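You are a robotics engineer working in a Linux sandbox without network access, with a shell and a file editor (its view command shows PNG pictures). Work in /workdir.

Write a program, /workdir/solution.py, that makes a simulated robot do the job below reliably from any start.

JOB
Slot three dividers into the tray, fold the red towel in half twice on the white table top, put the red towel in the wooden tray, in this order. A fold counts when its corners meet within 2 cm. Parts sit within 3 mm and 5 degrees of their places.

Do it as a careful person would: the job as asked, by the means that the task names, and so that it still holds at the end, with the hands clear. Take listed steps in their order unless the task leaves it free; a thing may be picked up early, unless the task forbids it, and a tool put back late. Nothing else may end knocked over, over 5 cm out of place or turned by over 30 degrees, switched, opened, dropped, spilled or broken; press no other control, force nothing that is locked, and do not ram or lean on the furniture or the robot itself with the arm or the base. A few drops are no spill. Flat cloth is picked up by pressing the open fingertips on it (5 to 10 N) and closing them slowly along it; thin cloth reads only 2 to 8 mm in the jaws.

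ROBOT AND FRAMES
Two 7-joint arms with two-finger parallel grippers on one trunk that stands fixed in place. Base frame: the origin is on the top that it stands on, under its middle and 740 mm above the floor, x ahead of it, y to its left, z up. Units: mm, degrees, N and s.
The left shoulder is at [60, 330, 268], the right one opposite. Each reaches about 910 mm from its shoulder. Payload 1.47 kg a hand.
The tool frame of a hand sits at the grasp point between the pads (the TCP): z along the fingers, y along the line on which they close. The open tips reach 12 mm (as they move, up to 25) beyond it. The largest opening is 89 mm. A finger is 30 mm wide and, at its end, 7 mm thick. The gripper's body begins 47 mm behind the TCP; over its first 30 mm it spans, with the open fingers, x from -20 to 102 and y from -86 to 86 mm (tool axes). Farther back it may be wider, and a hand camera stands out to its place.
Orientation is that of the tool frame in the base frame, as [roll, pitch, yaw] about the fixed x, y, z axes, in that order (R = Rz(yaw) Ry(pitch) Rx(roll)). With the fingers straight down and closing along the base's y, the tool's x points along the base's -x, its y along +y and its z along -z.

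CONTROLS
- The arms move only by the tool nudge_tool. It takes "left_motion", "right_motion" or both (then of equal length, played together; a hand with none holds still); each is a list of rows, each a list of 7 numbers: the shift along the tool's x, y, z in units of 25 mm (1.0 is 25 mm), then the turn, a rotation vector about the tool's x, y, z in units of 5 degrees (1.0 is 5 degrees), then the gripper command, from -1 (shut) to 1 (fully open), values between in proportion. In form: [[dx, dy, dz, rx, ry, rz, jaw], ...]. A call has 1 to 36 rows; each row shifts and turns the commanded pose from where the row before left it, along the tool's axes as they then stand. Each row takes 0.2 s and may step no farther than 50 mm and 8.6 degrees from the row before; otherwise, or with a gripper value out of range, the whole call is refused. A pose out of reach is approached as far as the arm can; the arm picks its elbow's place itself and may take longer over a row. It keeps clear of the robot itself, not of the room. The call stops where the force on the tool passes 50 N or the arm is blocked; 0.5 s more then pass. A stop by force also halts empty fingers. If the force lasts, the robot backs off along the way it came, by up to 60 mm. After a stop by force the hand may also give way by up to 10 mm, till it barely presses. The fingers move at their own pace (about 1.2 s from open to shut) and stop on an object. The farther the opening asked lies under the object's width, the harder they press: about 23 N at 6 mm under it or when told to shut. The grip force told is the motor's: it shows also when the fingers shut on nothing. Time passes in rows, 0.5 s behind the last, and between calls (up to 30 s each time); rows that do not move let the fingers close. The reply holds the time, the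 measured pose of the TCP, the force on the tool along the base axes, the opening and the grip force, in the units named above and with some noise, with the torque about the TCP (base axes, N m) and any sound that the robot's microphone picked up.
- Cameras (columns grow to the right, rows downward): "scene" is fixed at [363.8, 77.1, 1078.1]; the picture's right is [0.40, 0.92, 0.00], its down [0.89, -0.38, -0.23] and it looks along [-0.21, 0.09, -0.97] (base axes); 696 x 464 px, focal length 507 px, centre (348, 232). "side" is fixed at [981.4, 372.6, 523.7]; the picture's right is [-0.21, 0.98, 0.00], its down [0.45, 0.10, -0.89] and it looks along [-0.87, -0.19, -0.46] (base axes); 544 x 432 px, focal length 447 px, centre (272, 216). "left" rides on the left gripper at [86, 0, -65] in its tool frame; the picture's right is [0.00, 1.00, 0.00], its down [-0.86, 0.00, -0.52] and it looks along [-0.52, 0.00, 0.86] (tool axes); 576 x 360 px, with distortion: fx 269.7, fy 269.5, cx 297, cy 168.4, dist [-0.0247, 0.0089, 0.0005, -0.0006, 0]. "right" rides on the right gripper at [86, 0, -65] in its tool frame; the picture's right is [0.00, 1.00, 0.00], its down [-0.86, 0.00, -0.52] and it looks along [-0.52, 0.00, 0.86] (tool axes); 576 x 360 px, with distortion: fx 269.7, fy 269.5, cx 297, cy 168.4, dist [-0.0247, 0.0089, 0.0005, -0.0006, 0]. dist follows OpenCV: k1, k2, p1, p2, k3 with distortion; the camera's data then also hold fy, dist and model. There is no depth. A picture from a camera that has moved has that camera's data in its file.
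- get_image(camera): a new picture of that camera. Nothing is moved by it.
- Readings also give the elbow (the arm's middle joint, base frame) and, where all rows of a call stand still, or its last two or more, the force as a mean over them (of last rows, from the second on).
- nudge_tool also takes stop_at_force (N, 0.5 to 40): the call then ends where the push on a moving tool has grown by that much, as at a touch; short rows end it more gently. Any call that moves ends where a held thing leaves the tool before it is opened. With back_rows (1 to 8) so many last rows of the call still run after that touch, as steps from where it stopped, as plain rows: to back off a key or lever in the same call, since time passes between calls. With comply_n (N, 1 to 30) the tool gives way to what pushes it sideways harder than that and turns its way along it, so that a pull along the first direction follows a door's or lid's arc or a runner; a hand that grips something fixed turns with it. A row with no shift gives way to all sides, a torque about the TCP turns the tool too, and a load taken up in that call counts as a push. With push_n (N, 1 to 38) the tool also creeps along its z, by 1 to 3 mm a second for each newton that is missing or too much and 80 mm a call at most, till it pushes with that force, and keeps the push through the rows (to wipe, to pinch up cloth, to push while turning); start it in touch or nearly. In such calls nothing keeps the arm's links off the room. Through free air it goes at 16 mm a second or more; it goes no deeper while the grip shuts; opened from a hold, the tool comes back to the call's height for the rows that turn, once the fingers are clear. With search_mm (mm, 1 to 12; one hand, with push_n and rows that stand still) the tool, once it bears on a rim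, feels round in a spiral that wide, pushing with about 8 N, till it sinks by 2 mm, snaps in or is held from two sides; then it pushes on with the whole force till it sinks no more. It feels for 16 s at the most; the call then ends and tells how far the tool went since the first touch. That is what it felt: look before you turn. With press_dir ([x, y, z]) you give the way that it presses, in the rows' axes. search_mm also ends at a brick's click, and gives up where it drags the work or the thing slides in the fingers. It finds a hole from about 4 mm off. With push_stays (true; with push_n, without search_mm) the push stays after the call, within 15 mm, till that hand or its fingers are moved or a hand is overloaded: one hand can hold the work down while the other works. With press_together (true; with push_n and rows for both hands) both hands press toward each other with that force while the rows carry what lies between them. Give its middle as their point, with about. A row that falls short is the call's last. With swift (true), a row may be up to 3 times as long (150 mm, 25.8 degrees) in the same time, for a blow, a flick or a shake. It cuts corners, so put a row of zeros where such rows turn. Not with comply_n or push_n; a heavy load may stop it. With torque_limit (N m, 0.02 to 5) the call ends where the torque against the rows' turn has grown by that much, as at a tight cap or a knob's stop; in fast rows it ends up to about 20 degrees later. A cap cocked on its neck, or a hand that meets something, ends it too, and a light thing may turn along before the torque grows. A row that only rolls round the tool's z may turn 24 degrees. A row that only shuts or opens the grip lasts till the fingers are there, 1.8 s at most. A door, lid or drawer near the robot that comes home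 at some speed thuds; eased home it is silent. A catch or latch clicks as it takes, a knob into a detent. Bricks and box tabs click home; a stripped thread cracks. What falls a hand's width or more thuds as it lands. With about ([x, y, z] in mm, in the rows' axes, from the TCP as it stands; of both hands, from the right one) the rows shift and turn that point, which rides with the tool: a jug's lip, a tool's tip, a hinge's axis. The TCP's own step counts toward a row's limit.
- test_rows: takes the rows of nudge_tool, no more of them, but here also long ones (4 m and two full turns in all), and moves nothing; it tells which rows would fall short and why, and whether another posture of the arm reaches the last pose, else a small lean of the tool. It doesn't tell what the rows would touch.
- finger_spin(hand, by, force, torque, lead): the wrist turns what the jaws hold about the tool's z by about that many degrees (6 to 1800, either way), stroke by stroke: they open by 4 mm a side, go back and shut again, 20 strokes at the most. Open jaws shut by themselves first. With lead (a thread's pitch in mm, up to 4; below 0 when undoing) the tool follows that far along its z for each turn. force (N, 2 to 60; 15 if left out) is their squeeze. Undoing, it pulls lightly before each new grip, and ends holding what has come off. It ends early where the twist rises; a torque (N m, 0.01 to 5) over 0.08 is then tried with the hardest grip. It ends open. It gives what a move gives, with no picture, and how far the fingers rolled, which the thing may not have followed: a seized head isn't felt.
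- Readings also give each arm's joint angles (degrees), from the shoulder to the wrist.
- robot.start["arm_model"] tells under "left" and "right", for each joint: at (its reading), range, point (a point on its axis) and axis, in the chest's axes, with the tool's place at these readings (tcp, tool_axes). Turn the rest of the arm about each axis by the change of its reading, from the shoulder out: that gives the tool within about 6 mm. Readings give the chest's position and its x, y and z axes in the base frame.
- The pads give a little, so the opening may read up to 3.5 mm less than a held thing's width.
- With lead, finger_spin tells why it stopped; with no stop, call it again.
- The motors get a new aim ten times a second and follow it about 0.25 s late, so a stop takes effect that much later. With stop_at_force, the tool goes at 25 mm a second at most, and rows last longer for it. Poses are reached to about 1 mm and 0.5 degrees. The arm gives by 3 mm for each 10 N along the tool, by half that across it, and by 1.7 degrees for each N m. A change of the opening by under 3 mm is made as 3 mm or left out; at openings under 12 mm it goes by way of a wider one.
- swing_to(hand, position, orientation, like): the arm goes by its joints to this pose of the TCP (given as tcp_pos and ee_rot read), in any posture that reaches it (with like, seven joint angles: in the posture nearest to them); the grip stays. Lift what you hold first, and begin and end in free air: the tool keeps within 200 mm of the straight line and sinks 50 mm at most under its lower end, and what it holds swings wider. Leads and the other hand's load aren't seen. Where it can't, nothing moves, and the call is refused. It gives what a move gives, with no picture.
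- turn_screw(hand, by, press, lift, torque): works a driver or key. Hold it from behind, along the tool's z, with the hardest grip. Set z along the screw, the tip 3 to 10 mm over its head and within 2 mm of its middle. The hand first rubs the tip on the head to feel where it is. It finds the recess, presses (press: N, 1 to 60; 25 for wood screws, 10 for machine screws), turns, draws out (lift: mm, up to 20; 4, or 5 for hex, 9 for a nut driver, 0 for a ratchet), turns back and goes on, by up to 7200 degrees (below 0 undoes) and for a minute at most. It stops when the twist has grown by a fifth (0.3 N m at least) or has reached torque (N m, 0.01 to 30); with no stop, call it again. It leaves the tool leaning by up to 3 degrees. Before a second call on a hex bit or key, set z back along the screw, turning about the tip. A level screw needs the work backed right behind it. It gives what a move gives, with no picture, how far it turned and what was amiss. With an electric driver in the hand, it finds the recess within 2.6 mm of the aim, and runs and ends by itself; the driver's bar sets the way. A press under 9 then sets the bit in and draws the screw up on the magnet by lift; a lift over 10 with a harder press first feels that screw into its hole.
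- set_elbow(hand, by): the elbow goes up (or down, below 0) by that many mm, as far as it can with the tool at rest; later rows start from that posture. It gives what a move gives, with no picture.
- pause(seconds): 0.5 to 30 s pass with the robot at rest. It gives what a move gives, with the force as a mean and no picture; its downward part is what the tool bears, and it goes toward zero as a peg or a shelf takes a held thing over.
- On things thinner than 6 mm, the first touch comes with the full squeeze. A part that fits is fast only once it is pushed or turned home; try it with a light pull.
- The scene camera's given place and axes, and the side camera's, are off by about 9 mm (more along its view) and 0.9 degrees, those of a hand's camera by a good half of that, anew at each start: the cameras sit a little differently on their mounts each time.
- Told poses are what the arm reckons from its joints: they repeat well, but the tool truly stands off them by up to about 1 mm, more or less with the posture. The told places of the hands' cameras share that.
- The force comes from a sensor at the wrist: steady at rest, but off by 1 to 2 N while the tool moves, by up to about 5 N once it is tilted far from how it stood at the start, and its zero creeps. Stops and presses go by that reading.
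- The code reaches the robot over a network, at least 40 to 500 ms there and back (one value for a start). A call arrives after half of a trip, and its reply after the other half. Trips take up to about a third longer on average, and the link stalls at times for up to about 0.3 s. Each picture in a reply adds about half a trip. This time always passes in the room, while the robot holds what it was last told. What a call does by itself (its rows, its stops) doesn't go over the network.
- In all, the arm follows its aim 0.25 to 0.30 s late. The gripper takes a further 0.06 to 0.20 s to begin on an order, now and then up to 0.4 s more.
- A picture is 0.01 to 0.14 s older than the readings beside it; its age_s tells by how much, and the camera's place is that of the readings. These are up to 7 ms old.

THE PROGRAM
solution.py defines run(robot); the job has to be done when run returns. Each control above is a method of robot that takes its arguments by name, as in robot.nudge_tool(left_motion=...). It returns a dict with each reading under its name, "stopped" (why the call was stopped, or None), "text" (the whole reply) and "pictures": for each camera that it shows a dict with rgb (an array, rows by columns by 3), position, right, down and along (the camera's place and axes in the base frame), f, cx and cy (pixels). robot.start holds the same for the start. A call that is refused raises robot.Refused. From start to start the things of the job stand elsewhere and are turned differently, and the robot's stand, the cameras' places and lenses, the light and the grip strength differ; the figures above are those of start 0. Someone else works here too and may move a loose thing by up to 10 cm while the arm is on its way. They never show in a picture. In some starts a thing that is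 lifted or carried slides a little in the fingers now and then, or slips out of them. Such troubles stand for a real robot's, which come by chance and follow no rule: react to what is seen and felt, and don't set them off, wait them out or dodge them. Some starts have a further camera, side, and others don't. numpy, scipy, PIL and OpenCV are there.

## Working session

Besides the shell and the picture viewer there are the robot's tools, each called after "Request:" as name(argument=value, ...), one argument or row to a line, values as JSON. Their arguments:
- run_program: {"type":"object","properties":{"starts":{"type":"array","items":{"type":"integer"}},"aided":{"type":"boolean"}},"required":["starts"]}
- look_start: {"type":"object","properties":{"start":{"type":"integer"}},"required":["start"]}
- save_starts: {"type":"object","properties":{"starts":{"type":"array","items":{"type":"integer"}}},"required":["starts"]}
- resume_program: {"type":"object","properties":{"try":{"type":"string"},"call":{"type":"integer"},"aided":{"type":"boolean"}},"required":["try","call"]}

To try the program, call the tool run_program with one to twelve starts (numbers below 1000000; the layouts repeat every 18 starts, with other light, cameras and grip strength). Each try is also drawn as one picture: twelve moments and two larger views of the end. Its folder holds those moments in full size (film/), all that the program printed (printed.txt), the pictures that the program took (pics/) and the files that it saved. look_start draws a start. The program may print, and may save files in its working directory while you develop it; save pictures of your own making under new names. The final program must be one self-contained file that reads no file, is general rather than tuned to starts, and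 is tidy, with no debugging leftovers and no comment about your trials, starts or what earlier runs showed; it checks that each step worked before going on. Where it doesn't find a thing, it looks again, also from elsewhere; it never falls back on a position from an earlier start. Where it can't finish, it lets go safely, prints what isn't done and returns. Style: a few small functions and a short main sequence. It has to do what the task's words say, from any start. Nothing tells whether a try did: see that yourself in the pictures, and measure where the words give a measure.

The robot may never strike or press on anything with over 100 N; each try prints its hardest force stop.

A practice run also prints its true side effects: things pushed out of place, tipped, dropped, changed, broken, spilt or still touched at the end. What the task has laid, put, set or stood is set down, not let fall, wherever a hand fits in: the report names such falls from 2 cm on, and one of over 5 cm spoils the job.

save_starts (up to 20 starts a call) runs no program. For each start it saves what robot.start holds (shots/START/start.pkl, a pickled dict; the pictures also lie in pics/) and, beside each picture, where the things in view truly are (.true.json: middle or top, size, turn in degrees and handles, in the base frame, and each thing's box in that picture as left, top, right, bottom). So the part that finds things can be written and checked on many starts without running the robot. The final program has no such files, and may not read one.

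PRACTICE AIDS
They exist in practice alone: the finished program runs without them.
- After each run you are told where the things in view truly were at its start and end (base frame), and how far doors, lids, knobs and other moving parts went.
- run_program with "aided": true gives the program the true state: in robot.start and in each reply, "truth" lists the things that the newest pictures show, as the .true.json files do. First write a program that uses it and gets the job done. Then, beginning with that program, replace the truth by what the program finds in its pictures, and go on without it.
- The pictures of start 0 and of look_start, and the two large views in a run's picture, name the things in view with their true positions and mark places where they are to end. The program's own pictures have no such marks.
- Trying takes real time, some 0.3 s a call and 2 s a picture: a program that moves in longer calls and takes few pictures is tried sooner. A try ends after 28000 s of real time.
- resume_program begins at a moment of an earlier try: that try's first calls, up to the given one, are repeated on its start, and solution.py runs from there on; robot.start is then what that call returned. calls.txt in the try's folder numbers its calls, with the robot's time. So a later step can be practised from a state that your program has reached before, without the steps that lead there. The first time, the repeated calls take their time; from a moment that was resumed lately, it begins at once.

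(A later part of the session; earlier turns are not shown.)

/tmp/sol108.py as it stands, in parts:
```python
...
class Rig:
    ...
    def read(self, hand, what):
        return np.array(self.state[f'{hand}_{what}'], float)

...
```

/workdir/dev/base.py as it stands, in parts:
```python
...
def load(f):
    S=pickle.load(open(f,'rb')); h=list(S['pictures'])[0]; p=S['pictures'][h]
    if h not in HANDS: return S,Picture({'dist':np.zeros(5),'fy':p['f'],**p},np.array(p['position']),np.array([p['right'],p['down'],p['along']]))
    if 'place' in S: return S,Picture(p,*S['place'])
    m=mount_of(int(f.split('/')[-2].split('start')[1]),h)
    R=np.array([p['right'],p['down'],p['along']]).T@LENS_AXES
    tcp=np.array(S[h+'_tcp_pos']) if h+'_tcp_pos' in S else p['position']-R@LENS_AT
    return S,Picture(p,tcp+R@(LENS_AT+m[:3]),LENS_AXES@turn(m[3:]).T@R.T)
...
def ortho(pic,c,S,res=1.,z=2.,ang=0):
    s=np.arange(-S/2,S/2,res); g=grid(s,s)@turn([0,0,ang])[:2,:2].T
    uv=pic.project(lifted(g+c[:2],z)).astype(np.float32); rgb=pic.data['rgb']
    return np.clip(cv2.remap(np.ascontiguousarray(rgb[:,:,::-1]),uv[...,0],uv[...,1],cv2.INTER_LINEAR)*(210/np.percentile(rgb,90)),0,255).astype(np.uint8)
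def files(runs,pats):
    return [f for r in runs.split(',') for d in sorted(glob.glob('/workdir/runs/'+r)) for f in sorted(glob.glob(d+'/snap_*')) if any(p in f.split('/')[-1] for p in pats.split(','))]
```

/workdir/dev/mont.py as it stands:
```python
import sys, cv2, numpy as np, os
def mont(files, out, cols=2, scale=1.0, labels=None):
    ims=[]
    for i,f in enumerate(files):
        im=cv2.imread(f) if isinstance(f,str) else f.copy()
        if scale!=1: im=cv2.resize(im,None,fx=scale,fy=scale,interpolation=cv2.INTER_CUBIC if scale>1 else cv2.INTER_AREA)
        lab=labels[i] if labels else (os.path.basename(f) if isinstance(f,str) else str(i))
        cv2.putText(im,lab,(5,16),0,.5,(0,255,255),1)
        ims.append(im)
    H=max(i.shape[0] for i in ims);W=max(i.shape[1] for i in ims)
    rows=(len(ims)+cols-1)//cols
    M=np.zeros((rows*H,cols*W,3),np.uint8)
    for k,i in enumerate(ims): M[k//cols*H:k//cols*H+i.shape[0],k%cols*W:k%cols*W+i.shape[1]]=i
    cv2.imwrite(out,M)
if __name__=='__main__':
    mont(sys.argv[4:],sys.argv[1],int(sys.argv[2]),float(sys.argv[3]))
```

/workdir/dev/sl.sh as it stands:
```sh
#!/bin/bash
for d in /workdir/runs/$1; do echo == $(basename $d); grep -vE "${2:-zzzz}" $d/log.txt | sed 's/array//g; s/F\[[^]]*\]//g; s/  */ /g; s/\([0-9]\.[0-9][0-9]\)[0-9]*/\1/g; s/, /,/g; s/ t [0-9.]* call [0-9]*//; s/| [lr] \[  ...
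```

```bash
cd /workdir; for d in runs/127_start{20,22,30,32,33,34,27,28,35} runs/111_start{11,14,2,6,13,3,17,8}; do echo == $(basename $d); awk '/secondfold/{on=1} on{print} /^packet/{if(on) exit}' $d/log.txt | grep -E "secondfold|S closed|^behind|^seen|seepacket|SETB" | sed -e 's/array//g; s/F\[[^]]*\]//g; s/  */ /g; s/\([0-9]\.[0-9]\)[0-9]*/\1/g; s/, /,/g; s/np.float64//g; s/ t [0-9.]* call [0-9]*//; s/T #[0-9]* //' | awk '/secondfold/{n++; if(n==4) next} {print}' | cut -c1-120; done
```

```text
== 127_start20
 secondfold ([[406,-1,1],[393,-324,6],[403,-325,8],[420,-1,1]],0.5,20.0,'spread',324)
 S closed | l [378 -40 28 -1 -10 1] w5.5 | r [ 221 -24 28 -180 0 -1] w11.5 
 secondfold ([[391,-9,68],[414,-275,8],[428,-269,7],[399,0,84]],0.4,97.0,'spread',285)
behind 0.0
 secondfold ([[392,-88,58],[418,-203,8],[433,-197,7],[399,-80,74]],0.3,87.0,'spread',140)
seen {'right': ([ 225.7,-229.2]),'left': ([ 431. ,-205.8])} bite 37.7
 seepacket ([[422,-181,22],[420,-212,8],[435,-206,6],[435,-209,19]],0.2,31.0,'spread',34)
== 127_start22
 secondfold ([[409,-321,2],[411,4,14],[383,4,6],[407,-314,1]],0.5,22.0,'spread',326)
 S closed | l [372 -28 28 -1 -10 0] w6.5 | r [208 -24 27 180 0 -1] w7.3 
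 secondfold ([[427,-273,2],[412,-1,84],[403,-11,66],[419,-275,1]],0.4,97.0,'spread',286)
behind 0.0
 secondfold ([[432,-202,2],[413,-82,74],[404,-90,56],[424,-204,1]],0.3,87.0,'spread',142)
seen {'right': ([ 241.5,-211.2]),'left': ([ 430.,-203.])} bite 37.6
 seepacket ([[435,-212,3],[434,-205,18],[431,-192,16],[427,-213,1]],0.2,30.0,'spread',26)
== 127_start30
 secondfold ([[405,0,1],[393,-323,1],[404,-326,1],[419,-3,1]],0.5,19.0,'spread',326)
 S closed | l [379 -40 28 -1 -10 1] w6.5 | r [ 221 -27 28 -180 0 -1] w12.4 
 secondfold ([[391,-8,70],[416,-274,2],[439,-262,3],[397,1,86]],0.4,100.0,'spread',288)
behind 0.0
 secondfold ([[390,-87,58],[419,-205,2],[442,-193,3],[396,-79,75]],0.3,88.0,'spread',147)
seen {'right': ([ 223. ,-230.4]),'left': ([ 439.,-202.])} bite 37.8
 seepacket ([[427,-168,28],[419,-212,1],[442,-199,2],[440,-216,10]],0.2,30.0,'spread',52)
== 127_start32
 secondfold ([[397,-326,5],[407,-7,3],[414,-1,1],[385,-311,10]],0.5,20.0,'spread',325)
 S closed | l [377 -38 28 -1 -10 1] w11.2 | r [ 212 -25 27 -180 0 -1] w11.2 
 secondfold ([[428,-270,1],[396,-8,84],[396,7,64],[405,-261,5]],0.4,96.0,'spread',285)
behind 0.0
 secondfold ([[433,-198,1],[396,-88,75],[396,-73,55],[409,-191,5]],0.3,88.0,'spread',141)
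seen {'right': ([ 234.4,-219.1]),'left': ([ 431. ,-204.1])} bite 37.9
 seepacket ([[434,-207,1],[423,-202,18],[423,-183,25],[409,-197,3]],0.2,27.0,'spread',35)
== 127_start33
 secondfold ([[401,-325,2],[421,-1,1],[411,5,1],[398,-321,1]],0.5,19.0,'spread',330)
 S closed | l [378 -36 28 -1 -10 1] w4.0 | r [ 213 -24 27 -180 -1 -1] w12.7 
 secondfold ([[417,-282,3],[407,1,81],[404,-9,71],[412,-280,1]],0.4,95.0,'spread',293)
behind 0.0
 secondfold ([[428,-208,3],[407,-79,72],[406,-90,62],[422,-207,1]],0.2,86.0,'spread',147)
seen {'right': ([ 238.1,-214. ]),'left': ([ 427.9,-209.2])} bite 37.7
 seepacket ([[431,-222,3],[430,-218,15],[424,-186,21],[426,-220,1]],0.2,23.0,'spread',40)
== 127_start34
 secondfold ([[401,-324,2],[419,1,1],[408,1,1],[396,-321,1]],0.5,19.0,'spread',325)
 S closed | l [379 -37 29 -1 -10 1] w7.9 | r [ 210 -24 27 -180 0 -1] w12.0 
 secondfold ([[432,-269,1],[413,1,80],[402,-8,66],[415,-278,1]],0.4,95.0,'spread',289)
behind 0.0
 secondfold ([[441,-196,1],[413,-79,71],[403,-87,57],[424,-206,1]],0.3,86.0,'spread',145)
seen {'right': ([ 227. ,-218.5]),'left': ([ 440. ,-204.9])} bite 37.4
 seepacket ([[443,-208,1],[443,-210,14],[433,-187,20],[425,-217,1]],0.2,28.0,'spread',36)
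== 127_start27
 secondfold ([[410,319,9],[413,-5,4],[410,-4,1],[410,318,1]],0.5,10.0,'spread',324)
 S closed | l [ 211 25 27 -180 -1 1] w7.2 | r [374 34 29 1 -10 -1] w6.7 
 secondfold ([[429,269,7],[401,-1,83],[403,8,70],[428,269,1]],0.4,94.0,'spread',283)
behind 0.0
 secondfold ([[436,196,8],[401,79,73],[403,88,60],[435,196,1]],0.3,84.0,'spread',141)
seen {'left': ([216.2,216. ]),'right': ([432.5,199.8])} bite 37.8
 seepacket ([[435,200,8],[433,204,18],[431,180,25],[435,199,1]],0.2,25.0,'spread',30)
== 127_start28
 secondfold ([[395,325,5],[413,2,11],[408,0,1],[394,323,1]],0.5,11.0,'spread',325)
 S closed | l [213 21 27 180 0 1] w6.8 | r [374 37 28 1 -10 -1] w7.2 
 secondfold ([[423,269,6],[397,-4,84],[400,8,70],[417,272,1]],0.4,96.0,'spread',288)
behind 2.1
 secondfold ([[433,195,6],[397,75,75],[401,88,60],[428,198,1]],0.3,86.0,'spread',146)
seen {'left': ([216.8,221.1]),'right': ([431. ,198.3])} bite 37.7
 seepacket ([[434,196,2],[431,210,10],[428,177,24],[429,199,1]],0.2,26.0,'spread',35)
== 127_start35
 secondfold ([[416,0,1],[397,323,1],[400,327,2],[417,3,5]],0.5,8.0,'spread',327)
 S closed | l [220 24 27 180 0 1] w6.9 | r [374 38 28 1 -10 -1] w7.6 
 secondfold ([[399,7,73],[409,278,1],[412,282,2],[394,1,88]],0.4,98.0,'spread',294)
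behind 0.0
 secondfold ([[398,87,61],[417,205,1],[420,209,2],[395,80,77]],0.3,86.0,'spread',151)
seen {'left': ([210.,218.]),'right': ([417.8,208.2])} bite 37.9
 seepacket ([[418,192,23],[418,203,1],[420,207,3],[423,213,12]],0.2,25.0,'spread',25)
== 111_start11
 secondfold ([[413,-319,1],[417,4,1],[411,9,1],[406,-316,1]],0.5,18.0,'spread',328)
 S closed | l [376 -30 28 -1 -10 1] w7.1 | r [ 210 -23 27 -180 0 -1] w12.7 
 secondfold ([[430,-276,1],[409,1,77],[408,-8,70],[421,-276,1]],0.4,92.0,'spread',288)
behind 0.0
 secondfold ([[434,-204,1],[410,-79,68],[409,-88,60],[425,-204,1]],0.3,82.0,'spread',143)
seen {'right': ([ 243.4,-214. ]),'left': ([ 433.,-205.])} bite 37.3
 seepacket ([[436,-214,1],[434,-208,12],[429,-180,23],[428,-214,1]],0.2,24.0,'spread',41)
== 111_start14
 secondfold ([[406,-319,22],[417,2,1],[411,3,1],[390,-309,12]],0.5,22.0,'spread',322)
 S closed | l [374 -36 28 -1 -10 1] w7.7 | r [ 210 -27 26 -180 -1 -1] w7.3 
 secondfold ([[414,-278,21],[400,-4,98],[407,0,65],[398,-269,11]],0.4,98.0,'spread',284)
behind 0.0
 secondfold ([[421,-204,21],[401,-83,87],[407,-78,54],[404,-195,12]],0.3,87.0,'spread',139)
seen {'right': ([ 220.7,-221.5]),'left': ([ 417.3,-219.9])} bite 37.7
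 seepacket ([[423,-213,19],[416,-216,20],[412,-194,31],[406,-203,11]],0.2,31.0,'spread',25)
== 111_start2
 secondfold ([[404,-322,7],[418,0,1],[411,4,1],[399,-318,1]],0.5,17.0,'spread',326)
 S closed | l [375 -35 28 -1 -10 1] w9.3 | r [ 209 -24 27 -180 0 -1] w11.5 
 secondfold ([[429,-271,6],[409,-1,86],[405,-9,69],[417,-275,1]],0.4,98.0,'spread',286)
behind 0.0
 secondfold ([[440,-198,6],[410,-81,76],[406,-89,60],[429,-202,1]],0.3,89.0,'spread',143)
seen {'right': ([ 250.4,-215.8]),'left': ([ 440.,-204.])} bite 37.6
 seepacket ([[443,-211,4],[443,-206,17],[435,-176,24],[432,-215,1]],0.2,28.0,'spread',45)
== 111_start6
 secondfold ([[405,-322,1],[404,-11,17],[412,5,1],[400,-322,1]],0.5,18.0,'spread',327)
 S closed | l [376 -35 29 -1 -10 1] w5.9 | r [ 213 -26 27 -180 0 -2] w12.5 
 secondfold ([[415,-283,1],[391,2,88],[403,-7,74],[410,-283,1]],0.4,94.0,'spread',298)
behind 0.0
 secondfold ([[423,-212,1],[391,-79,78],[404,-88,64],[418,-212,1]],0.3,83.0,'spread',156)
seen {'right': ([ 219. ,-226.8]),'left': ([ 424.9,-214.3])} bite 37.9
 seepacket ([[425,-215,1],[416,-212,5],[420,-183,22],[420,-215,1]],0.2,22.0,'spread',38)
== 111_start13
 secondfold ([[407,318,13],[415,-1,3],[408,-1,1],[407,321,2]],0.5,14.0,'spread',322)
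 S closed | l [210 29 26 180 0 1] w7.1 | r [373 39 29 1 -10 -1] w4.8 
 secondfold ([[424,270,13],[402,-5,80],[403,8,74],[425,272,2]],0.4,94.0,'spread',288)
behind 0.0
 secondfold ([[427,201,13],[401,76,70],[402,88,64],[428,204,2]],0.3,84.0,'spread',147)
seen {'left': ([225. ,222.5]),'right': ([425.4,209.1])} bite 37.6
 seepacket ([[428,211,10],[427,211,21],[421,191,24],[427,212,2]],0.2,24.0,'spread',31)
== 111_start3
 secondfold ([[405,318,7],[412,-2,5],[408,-2,1],[401,317,1]],0.5,13.0,'spread',320)
 S closed | l [ 211 27 27 -180 0 2] w6.5 | r [372 37 28 1 -10 -1] w6.5 
 secondfold ([[424,266,9],[396,-4,84],[401,7,76],[419,268,1]],0.4,96.0,'spread',285)
behind 1.3
 secondfold ([[431,193,9],[396,76,73],[400,88,65],[426,196,1]],0.3,86.0,'spread',143)
seen {'left': ([212.,215.]),'right': ([427.7,200.1])} bite 37.8
 seepacket ([[431,195,3],[426,203,14],[424,173,22],[427,197,1]],0.2,24.0,'spread',32)
== 111_start17
 secondfold ([[403,320,2],[419,-4,3],[412,-3,1],[402,322,1]],0.5,10.0,'spread',326)
 S closed | l [ 216 24 27 -180 0 1] w2.6 | r [376 37 29 1 -10 -1] w4.3 
 secondfold ([[430,262,2],[398,-8,70],[404,9,71],[429,263,1]],0.4,90.0,'spread',281)
behind 28.0
 secondfold ([[437,190,2],[396,72,58],[404,89,60],[436,192,1]],0.2,80.0,'spread',138)
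seen {'left': ([219.7,213. ]),'right': ([435. ,193.1])} bite 37.7
 seepacket ([[437,204,3],[437,205,11],[428,141,10],[436,204,1]],0.2,36.0,'spread',64)
== 111_start8
 secondfold ([[412,-10,1],[411,313,1],[411,316,3],[413,-7,3]],0.5,7.0,'spread',326)
 S closed | l [ 216 24 27 -180 0 2] w7.6 | r [371 29 29 1 -9 -1] w7.6 
 secondfold ([[404,10,69],[409,279,1],[410,282,3],[402,3,78]],0.4,90.0,'spread',289)
behind 0.0
 secondfold ([[402,90,57],[411,206,1],[412,209,3],[401,83,69]],0.3,79.0,'spread',142)
seen {'left': ([201. ,215.9]),'right': ([410.5,210. ])} bite 36.9
 seepacket ([[411,176,20],[412,207,1],[412,211,3],[412,206,17]],0.2,24.0,'spread',38)
```

```bash
cd /workdir; cat > /tmp/t.py <<'EOF'
exec(open('/workdir/dev/base.py').read())
ims=[];labs=[]
for st in sys.argv[1].split(','):
    fs=files('127_start'+st,'secondfold,seepacket,takepacket,stowtowel')
    sf=[f for f in fs if 'secondfold' in f][0]; tp=[f for f in fs if 'takepacket' in f]; sp=[f for f in fs if 'seepacket' in f and f<tp[0]]
    for f in [sf,sp[0],sp[-1],tp[0],([f for f in fs if 'stowtowel' in f]+[tp[-1]])[0],fs[-1]]:
        s,pic=load(f); im=pic.data['rgb'][:,:,::-1]
        if 'secondfold' in f or f in sp: im=cv2.resize(im[0:260,110:480],(370,260))
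        else: im=cv2.resize(im,(370,231))
        ims.append(np.clip(im*(200/np.percentile(im,90)),0,255).astype(np.uint8)); labs.append(st+' '+f.split('/')[-1][5:-4])
ims=[cv2.copyMakeBorder(i,0,260-i.shape[0],0,0,0) for i in ims]
mont(ims,'/workdir/view/a.png',6,1,labs)
EOF
python /tmp/t.py 22,32,33,34,20; for s in 22 32 33 34 20 30 27 28 35; do echo -n "$s: "; awk '/^FOLDED/{on=1} on' runs/127_start$s/log.txt | grep -E "S closed|S pinched|S down" | sed -e 's/F\[[^]]*\]//g; s/| [lr] \[ *49[0-9][^w]*w[0-9.]*//; s/.*S \([a-z]*\).* w\([0-9.]*\).*/\1 \2/' | tr '\n' ' '; echo; done
```

```text
22: closed 11.6 pinched 7.3 down 8.4 
32: closed 13.3 pinched 12.3 closed 9.2 pinched 7.5 down 8.8 
33: closed 13.3 pinched 9.9 closed 11.5 pinched 7.8 down 8.1 
34: closed 14.4 pinched 13.9 closed 11.3 pinched 11.3 closed 15.6 pinched 15.1 closed 15.1 pinched 15.1 
20: closed 7.1 pinched 6.9 down 6.9 
30: closed 7.8 pinched 7.8 down 7.8 
27: closed 7.2 pinched 6.4 down 7.5 
28: closed 6.8 pinched 6.5 down 6.5 
35: closed 7.6 pinched 7.1 down 8.1 
```

View /workdir/view/a.png

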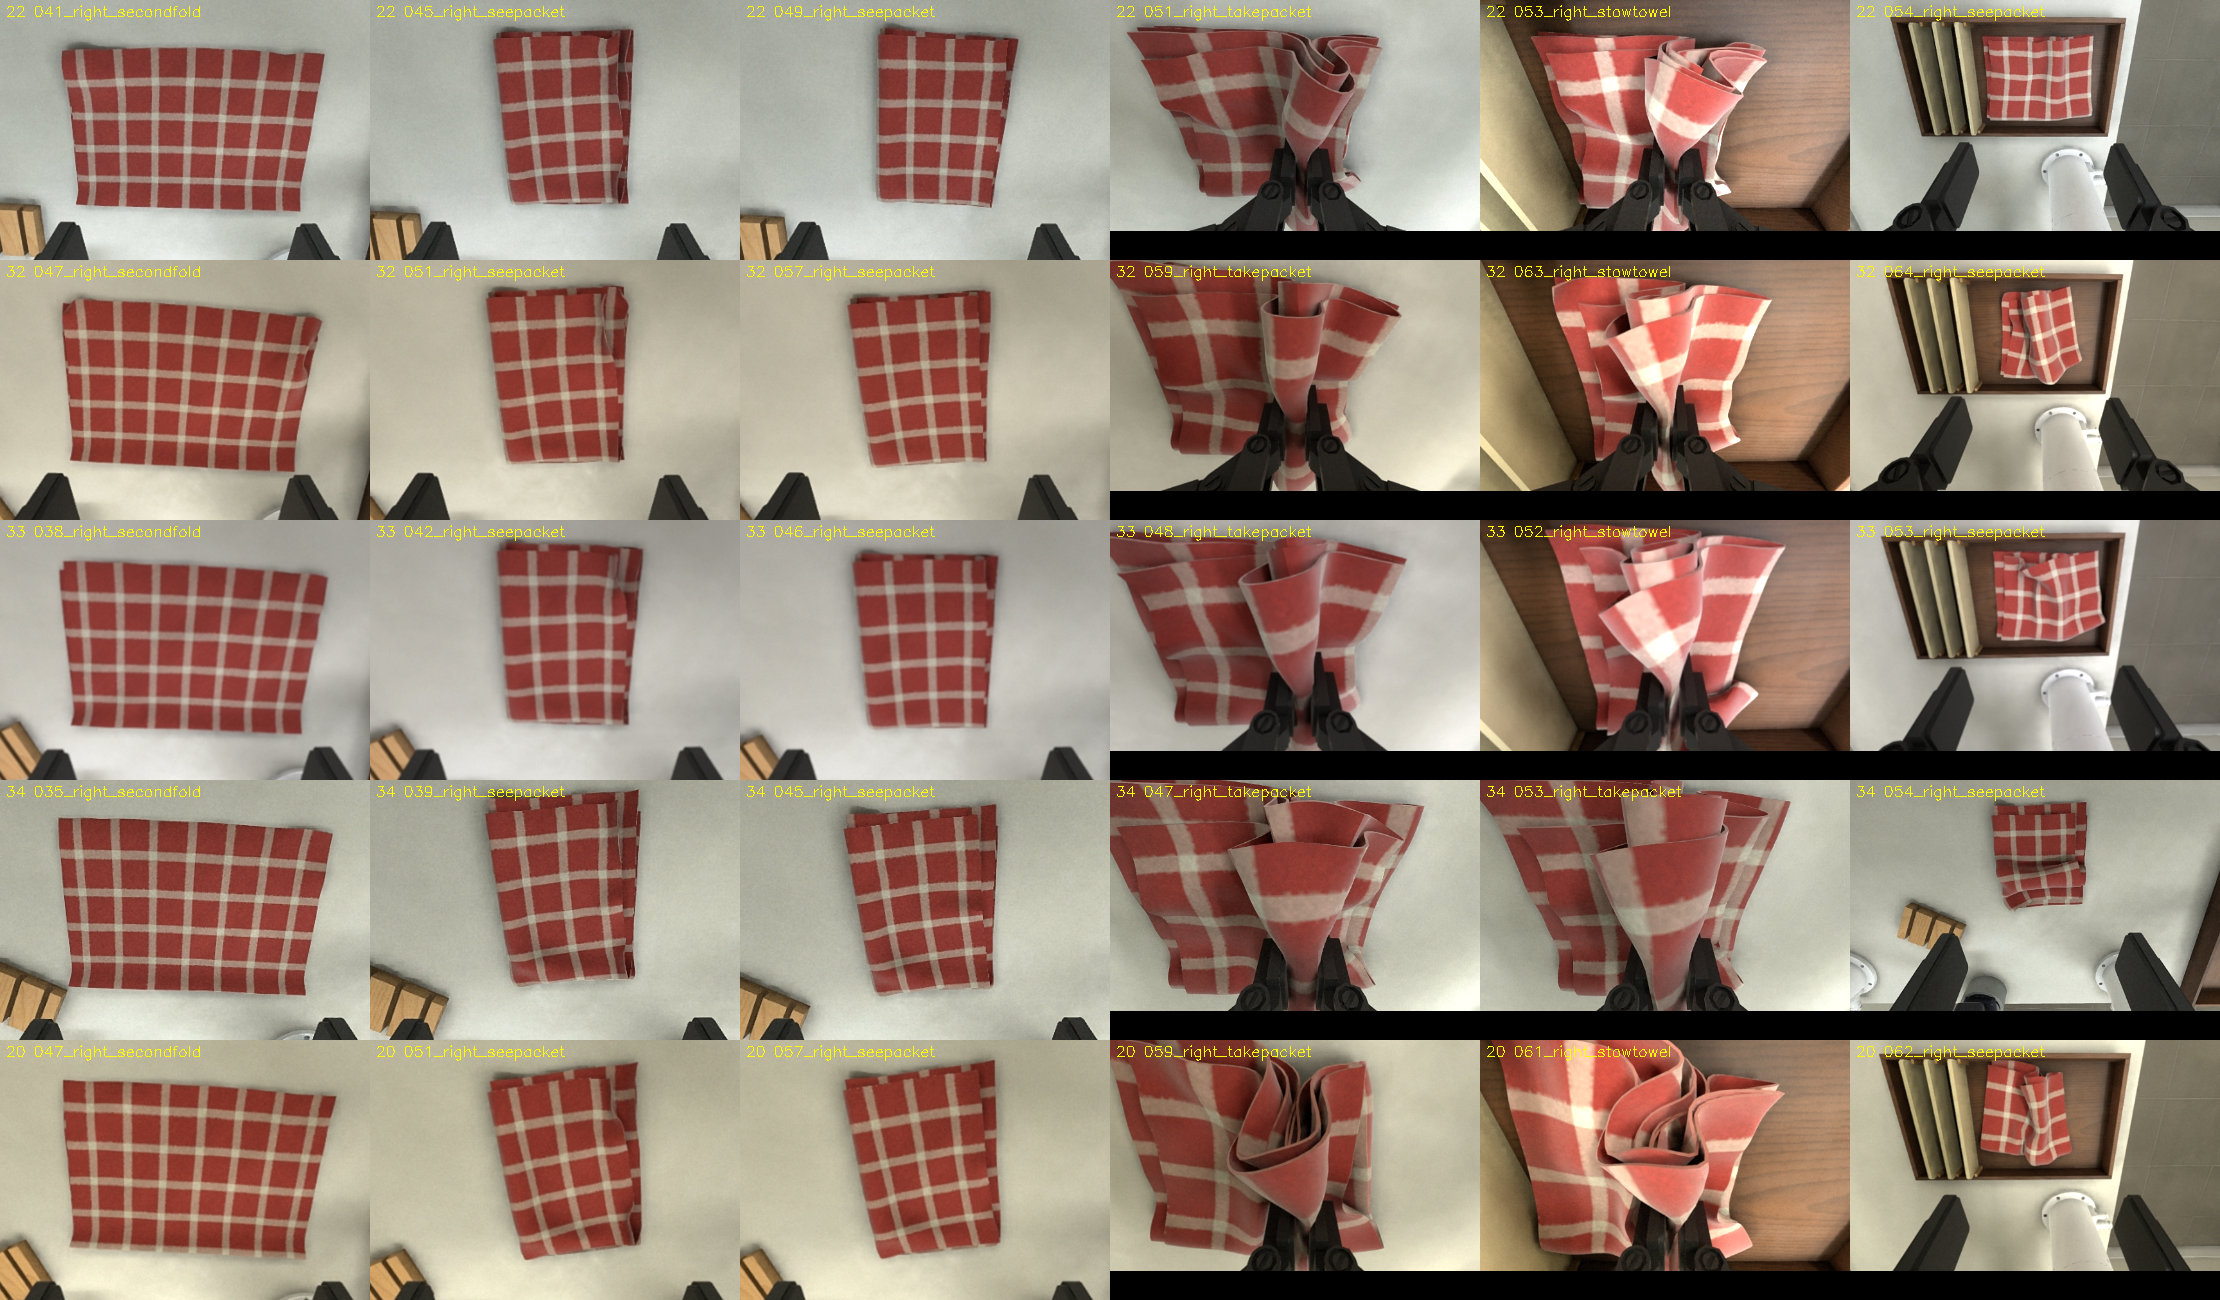

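```bash
cd /workdir; for s in 22 32 33 34 20 30 27 28 35; do echo "== $s"; awk '/^names/{print} /seepacket/{last=$0} /^FOLDED/{on=1; print last} on' runs/127_start$s/log.txt | grep -E "^names|seepacket|takepacket|stowtowel|hanging|S closed" | sed -e 's/F\[[^]]*\]//g; s/| [lr] \[ *49[0-9][^w]*w[0-9.]*//; s/  */ /g; s/, /,/g; s/ t [0-9.]* call [0-9]*//; s/T #[0-9]* //' | head -11 | cut -c1-120; done
```

```text
== 22
names {'left': 2,'right': 3} 218
 seepacket ([[432,-238,3],[432,-237,9],[431,-225,12],[424,-238,1]],0.27,17.0,'spread',18)
 S closed | r [ 343 -150 30 -93 0 0] w11.6 
 takepacket ([[435,-236,3],[437,-235,9],[431,-220,16],[426,-236,1]],0.16,60.0,'spread',22)
 hanging ([[435,-228,71],[448,-227,74],[453,-220,90],[433,-223,75]],0.07,221.0,'spread',27)
 stowtowel ([[233,-630,9],[234,-628,14],[224,-620,20],[228,-625,7]],0.14,54.0,'spread',17)
 seepacket ([[230,-631,9],[230,-629,14],[219,-622,19],[225,-625,7]],0.25,37.0,'spread',17)
== 32
names {'left': 2,'right': 3} 261
 seepacket ([[436,-206,1],[433,-209,15],[430,-196,12],[411,-196,2]],0.26,17.0,'spread',28)
 S closed | r [ 335 -132 29 -87 0 0] w13.3 
 takepacket ([[442,-211,1],[439,-214,14],[432,-198,10],[418,-199,3]],0.18,54.0,'spread',28)
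 seepacket ([[440,-205,1],[437,-208,15],[426,-196,11],[415,-195,3]],0.26,22.0,'spread',28)
 S closed | r [ 345 -132 30 -87 0 0] w9.2 
 takepacket ([[436,-208,1],[434,-211,14],[423,-196,10],[413,-196,3]],0.17,58.0,'spread',28)
 hanging ([[446,-210,88],[467,-209,95],[461,-200,109],[449,-194,100]],0.07,222.0,'spread',27)
 stowtowel ([[203,-631,16],[197,-628,30],[193,-619,19],[196,-614,15]],0.14,62.0,'spread',20)
 seepacket ([[180,-630,15],[173,-627,30],[170,-618,19],[173,-614,15]],0.17,56.0,'spread',19)
== 33
names {'left': 2,'right': 3} 193
 seepacket ([[433,-219,3],[433,-218,11],[428,-202,18],[428,-217,1]],0.26,18.0,'spread',23)
 S closed | r [ 339 -138 29 -90 0 0] w13.3 
 takepacket ([[442,-221,3],[442,-220,12],[433,-202,18],[437,-218,1]],0.18,56.0,'spread',25)
 seepacket ([[440,-217,3],[440,-216,12],[429,-201,18],[435,-215,1]],0.26,21.0,'spread',24)
 S closed | r [ 353 -136 29 -90 0 0] w11.5 
 takepacket ([[438,-219,3],[438,-218,11],[427,-203,17],[432,-217,1]],0.17,63.0,'spread',23)
 hanging ([[450,-219,95],[469,-214,95],[487,-200,119],[447,-211,90]],0.07,225.0,'spread',50)
 stowtowel ([[209,-635,7],[213,-634,14],[195,-626,24],[211,-627,7]],0.13,62.0,'spread',23)
 seepacket ([[198,-635,7],[202,-633,16],[184,-625,24],[201,-627,7]],0.23,49.0,'spread',24)
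== 34
names {'left': 2,'right': 3} 194
 seepacket ([[442,-208,1],[444,-212,12],[434,-193,11],[424,-218,1]],0.26,26.0,'spread',28)
 S closed | r [ 340 -136 29 -85 0 0] w14.4 
 takepacket ([[451,-209,1],[452,-213,11],[439,-193,7],[432,-218,1]],0.19,54.0,'spread',26)
 seepacket ([[441,-209,1],[442,-213,12],[428,-195,9],[422,-219,1]],0.26,25.0,'spread',26)
 S closed | r [ 347 -136 29 -87 0 0] w11.3 
 takepacket ([[440,-210,1],[441,-214,11],[426,-195,14],[421,-219,1]],0.17,67.0,'spread',27)
 seepacket ([[436,-210,1],[437,-214,12],[421,-196,12],[416,-220,1]],0.25,29.0,'spread',26)
 S closed | r [ 345 -136 28 -87 -1 0] w15.6 
 takepacket ([[440,-210,1],[442,-214,11],[425,-196,12],[421,-219,1]],0.18,64.0,'spread',25)
 seepacket ([[433,-210,1],[434,-213,12],[417,-196,11],[414,-219,1]],0.25,28.0,'spread',25)
== 20
names {'right': 1,'left': 0} 289
 seepacket ([[431,-198,11],[423,-213,7],[438,-207,4],[439,-214,15]],0.27,23.0,'spread',18)
 S closed | r [ 327 -143 29 -83 0 0] w7.1 
 takepacket ([[416,-221,12],[409,-232,6],[426,-229,3],[426,-236,14]],0.18,61.0,'spread',19)
 hanging ([[464,-203,97],[434,-233,92],[459,-219,83],[474,-208,85]],0.08,224.0,'spread',47)
 stowtowel ([[229,-643,14],[208,-647,9],[218,-648,10],[219,-648,30]],0.16,55.0,'spread',23)
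 seepacket ([[212,-643,16],[192,-647,11],[202,-648,14],[202,-648,31]],0.18,62.0,'spread',22)
== 30
names {'right': 1,'left': 0} 246
 seepacket ([[439,-213,15],[421,-230,2],[444,-216,1],[448,-235,10]],0.27,32.0,'spread',28)
 S closed | r [ 338 -166 29 -80 0 0] w7.8 
 takepacket ([[439,-219,12],[429,-228,1],[452,-214,1],[455,-233,9]],0.2,66.0,'spread',27)
 hanging ([[470,-217,90],[425,-231,86],[437,-227,70],[469,-233,70]],0.08,230.0,'spread',47)
 stowtowel ([[224,-602,30],[213,-623,7],[228,-626,9],[228,-643,17]],0.15,62.0,'spread',43)
 seepacket ([[228,-615,25],[209,-625,7],[224,-629,9],[224,-645,17]],0.25,37.0,'spread',31)
== 27
names {'left': 3,'right': 2} 283
 seepacket ([[437,197,6],[437,204,11],[436,192,11],[436,196,1]],0.27,20.0,'spread',12)
 S closed | l [336 132 28 82 0 0] w7.2 
 takepacket ([[449,193,6],[451,200,10],[451,188,9],[448,193,1]],0.18,57.0,'spread',12)
 hanging ([[445,204,73],[454,206,74],[457,201,77],[423,187,62]],0.07,220.0,'spread',39)
 stowtowel ([[368,629,11],[372,633,15],[378,625,14],[378,610,7]],0.15,54.0,'spread',25)
 seepacket ([[357,630,11],[362,633,16],[366,624,16],[367,611,7]],0.23,39.0,'spread',24)
== 28
names {'left': 3,'right': 2} 224
 seepacket ([[435,202,3],[435,216,6],[432,203,10],[431,204,1]],0.27,22.0,'spread',14)
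 S closed | l [337 140 29 83 0 0] w6.8 
 takepacket ([[431,204,3],[430,218,5],[429,205,10],[426,206,1]],0.17,60.0,'spread',14)
 hanging ([[463,212,97],[474,221,102],[473,207,101],[441,212,97]],0.08,223.0,'spread',34)
 stowtowel ([[379,636,10],[379,647,13],[387,632,15],[376,633,7]],0.17,55.0,'spread',17)
 seepacket ([[356,634,10],[356,645,11],[362,629,14],[353,632,7]],0.24,34.0,'spread',17)
== 35
names {'right': 0,'left': 1} 276
 seepacket ([[424,207,10],[420,209,1],[423,214,3],[426,220,9]],0.27,22.0,'spread',14)
 S closed | l [323 141 28 87 0 0] w7.6 
 takepacket ([[434,207,10],[427,211,1],[429,216,3],[433,222,9]],0.18,64.0,'spread',15)
 hanging ([[446,207,75],[405,208,75],[423,218,75],[442,218,73]],0.07,225.0,'spread',41)
 stowtowel ([[383,623,15],[377,623,7],[377,631,9],[381,635,15]],0.15,60.0,'spread',14)
 seepacket ([[371,620,16],[365,622,7],[365,630,9],[369,633,15]],0.25,32.0,'spread',14)
```

```bash
cd /workdir; cat > /tmp/t.py <<'EOF'
exec(open('/workdir/dev/base.py').read())
ims=[];labs=[]
for st in sys.argv[1].split(','):
    fs=files('127_start'+st,'secondfold')
    s,pic=load(fs[0]); side=1 if 'left' in fs[0] else -1
    ims.append(cv2.resize(ortho(pic,np.array([300,155*side]),380,.8),(432,432))); labs.append(st)
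    for f in fs[1:4]:
        s,pic=load(f); im=pic.data['rgb'][:,:,::-1]
        ims.append(np.clip(im*(200/np.percentile(im,90)),0,255).astype(np.uint8)); labs.append(st+' '+f.split('/')[-1][5:-4])
ims=[cv2.resize(i,(int(i.shape[1]*330/i.shape[0]),330)) for i in ims]
ims=[cv2.copyMakeBorder(i,0,0,0,528-i.shape[1],0) for i in ims]
mont(ims,'/workdir/view/a.png',4,1,labs)
EOF
python /tmp/t.py 27,35,33,20; for s in 27 28 35 22 33 34 20 30; do awk '/^ends/{on=1} on{print} / double /{if(on) exit}' runs/127_start$s/log.txt | grep -E "^ends|S closed|taut" | sed -e 's/array//g; s/F\[[^]]*\]//g; s/  */ /g; s/\([0-9]\.[0-9]\)[0-9]*/\1/g; s/, /,/g; s/ t [0-9.]* call [0-9]*//' | cut -c1-110; done
```

```text
ends {'left': ([318.6,292. ]),'right': ([337.9,21. ])} 4.0 316.7
 S closed | l [324 292 26 94 0 0] w2.9 | r [343 23 26 -86 0 1] w2.3 
 S taut 277 | l [350 288 270 85 0 0] w2.9 | r [350 12 271 -85 0 0] w2.3 
ends {'left': ([317.3,296. ]),'right': ([339.5,24. ])} 4.6 317.9
 S closed | l [323 297 26 95 0 0] w2.3 | r [345 26 26 -85 0 0] w2.3 
 S taut 283 | l [351 290 270 85 0 0] w2.3 | r [349 10 271 -85 0 0] w2.3 
ends {'left': ([347.1,294. ]),'right': ([346.5,21. ])} -0.1 318.0
 S closed | l [345 294 26 90 0 0] w2.3 | r [343 23 26 -90 0 0] w2.8 
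 S taut 277 | l [350 289 270 85 0 0] w2.3 | r [350 12 270 -85 0 0] w2.8 
ends {'left': ([333.2,-18. ]),'right': ([ 331.5,-289. ])} -0.3 316.0
 S closed | l [338 -19 26 90 0 0] w2.7 | r [ 337 -288 26 -90 0 0] w2.4 
 S taut 283 | l [350 -10 270 85 0 0] w2.7 | r [ 350 -290 270 -85 0 0] w2.4 
ends {'left': ([335.2,-20. ]),'right': ([ 335.1,-287. ])} -0.0 312.0
 S closed | l [340 -21 26 90 0 0] w2.5 | r [ 340 -287 26 -90 0 0] w2.5 
 S taut 277 | l [350 -13 270 85 0 0] w2.5 | r [ 350 -288 270 -85 0 0] w2.5 
ends {'left': ([332.3,-17. ]),'right': ([ 330.,-289.])} -0.5 317.0
 S closed | l [337 -19 26 90 0 0] w3.1 | r [ 336 -289 26 -91 0 0] w2.4 
 S taut 283 | l [350 -9 270 85 0 0] w2.9 | r [ 350 -290 270 -85 0 0] w2.4 
ends {'left': ([342.8,-27. ]),'right': ([ 322.1,-299. ])} -4.3 317.8
 S closed | l [339 -28 26 86 0 0] w2.3 | r [ 319 -299 27 -95 0 0] w2.3 
 S taut 283 | l [349 -10 270 85 0 0] w2.3 | r [ 350 -291 271 -85 0 0] w2.3 
ends {'left': ([330.4,-32.8]),'right': ([ 289.3,-301.4])} -8.6 316.6
 S closed | l [327 -34 26 81 0 0] w4.3 | r [ 286 -301 26 -98 0 0] w2.5 
 S taut 283 | l [349 -10 270 85 0 0] w2.5 | r [ 350 -290 270 -85 0 0] w2.5 
```

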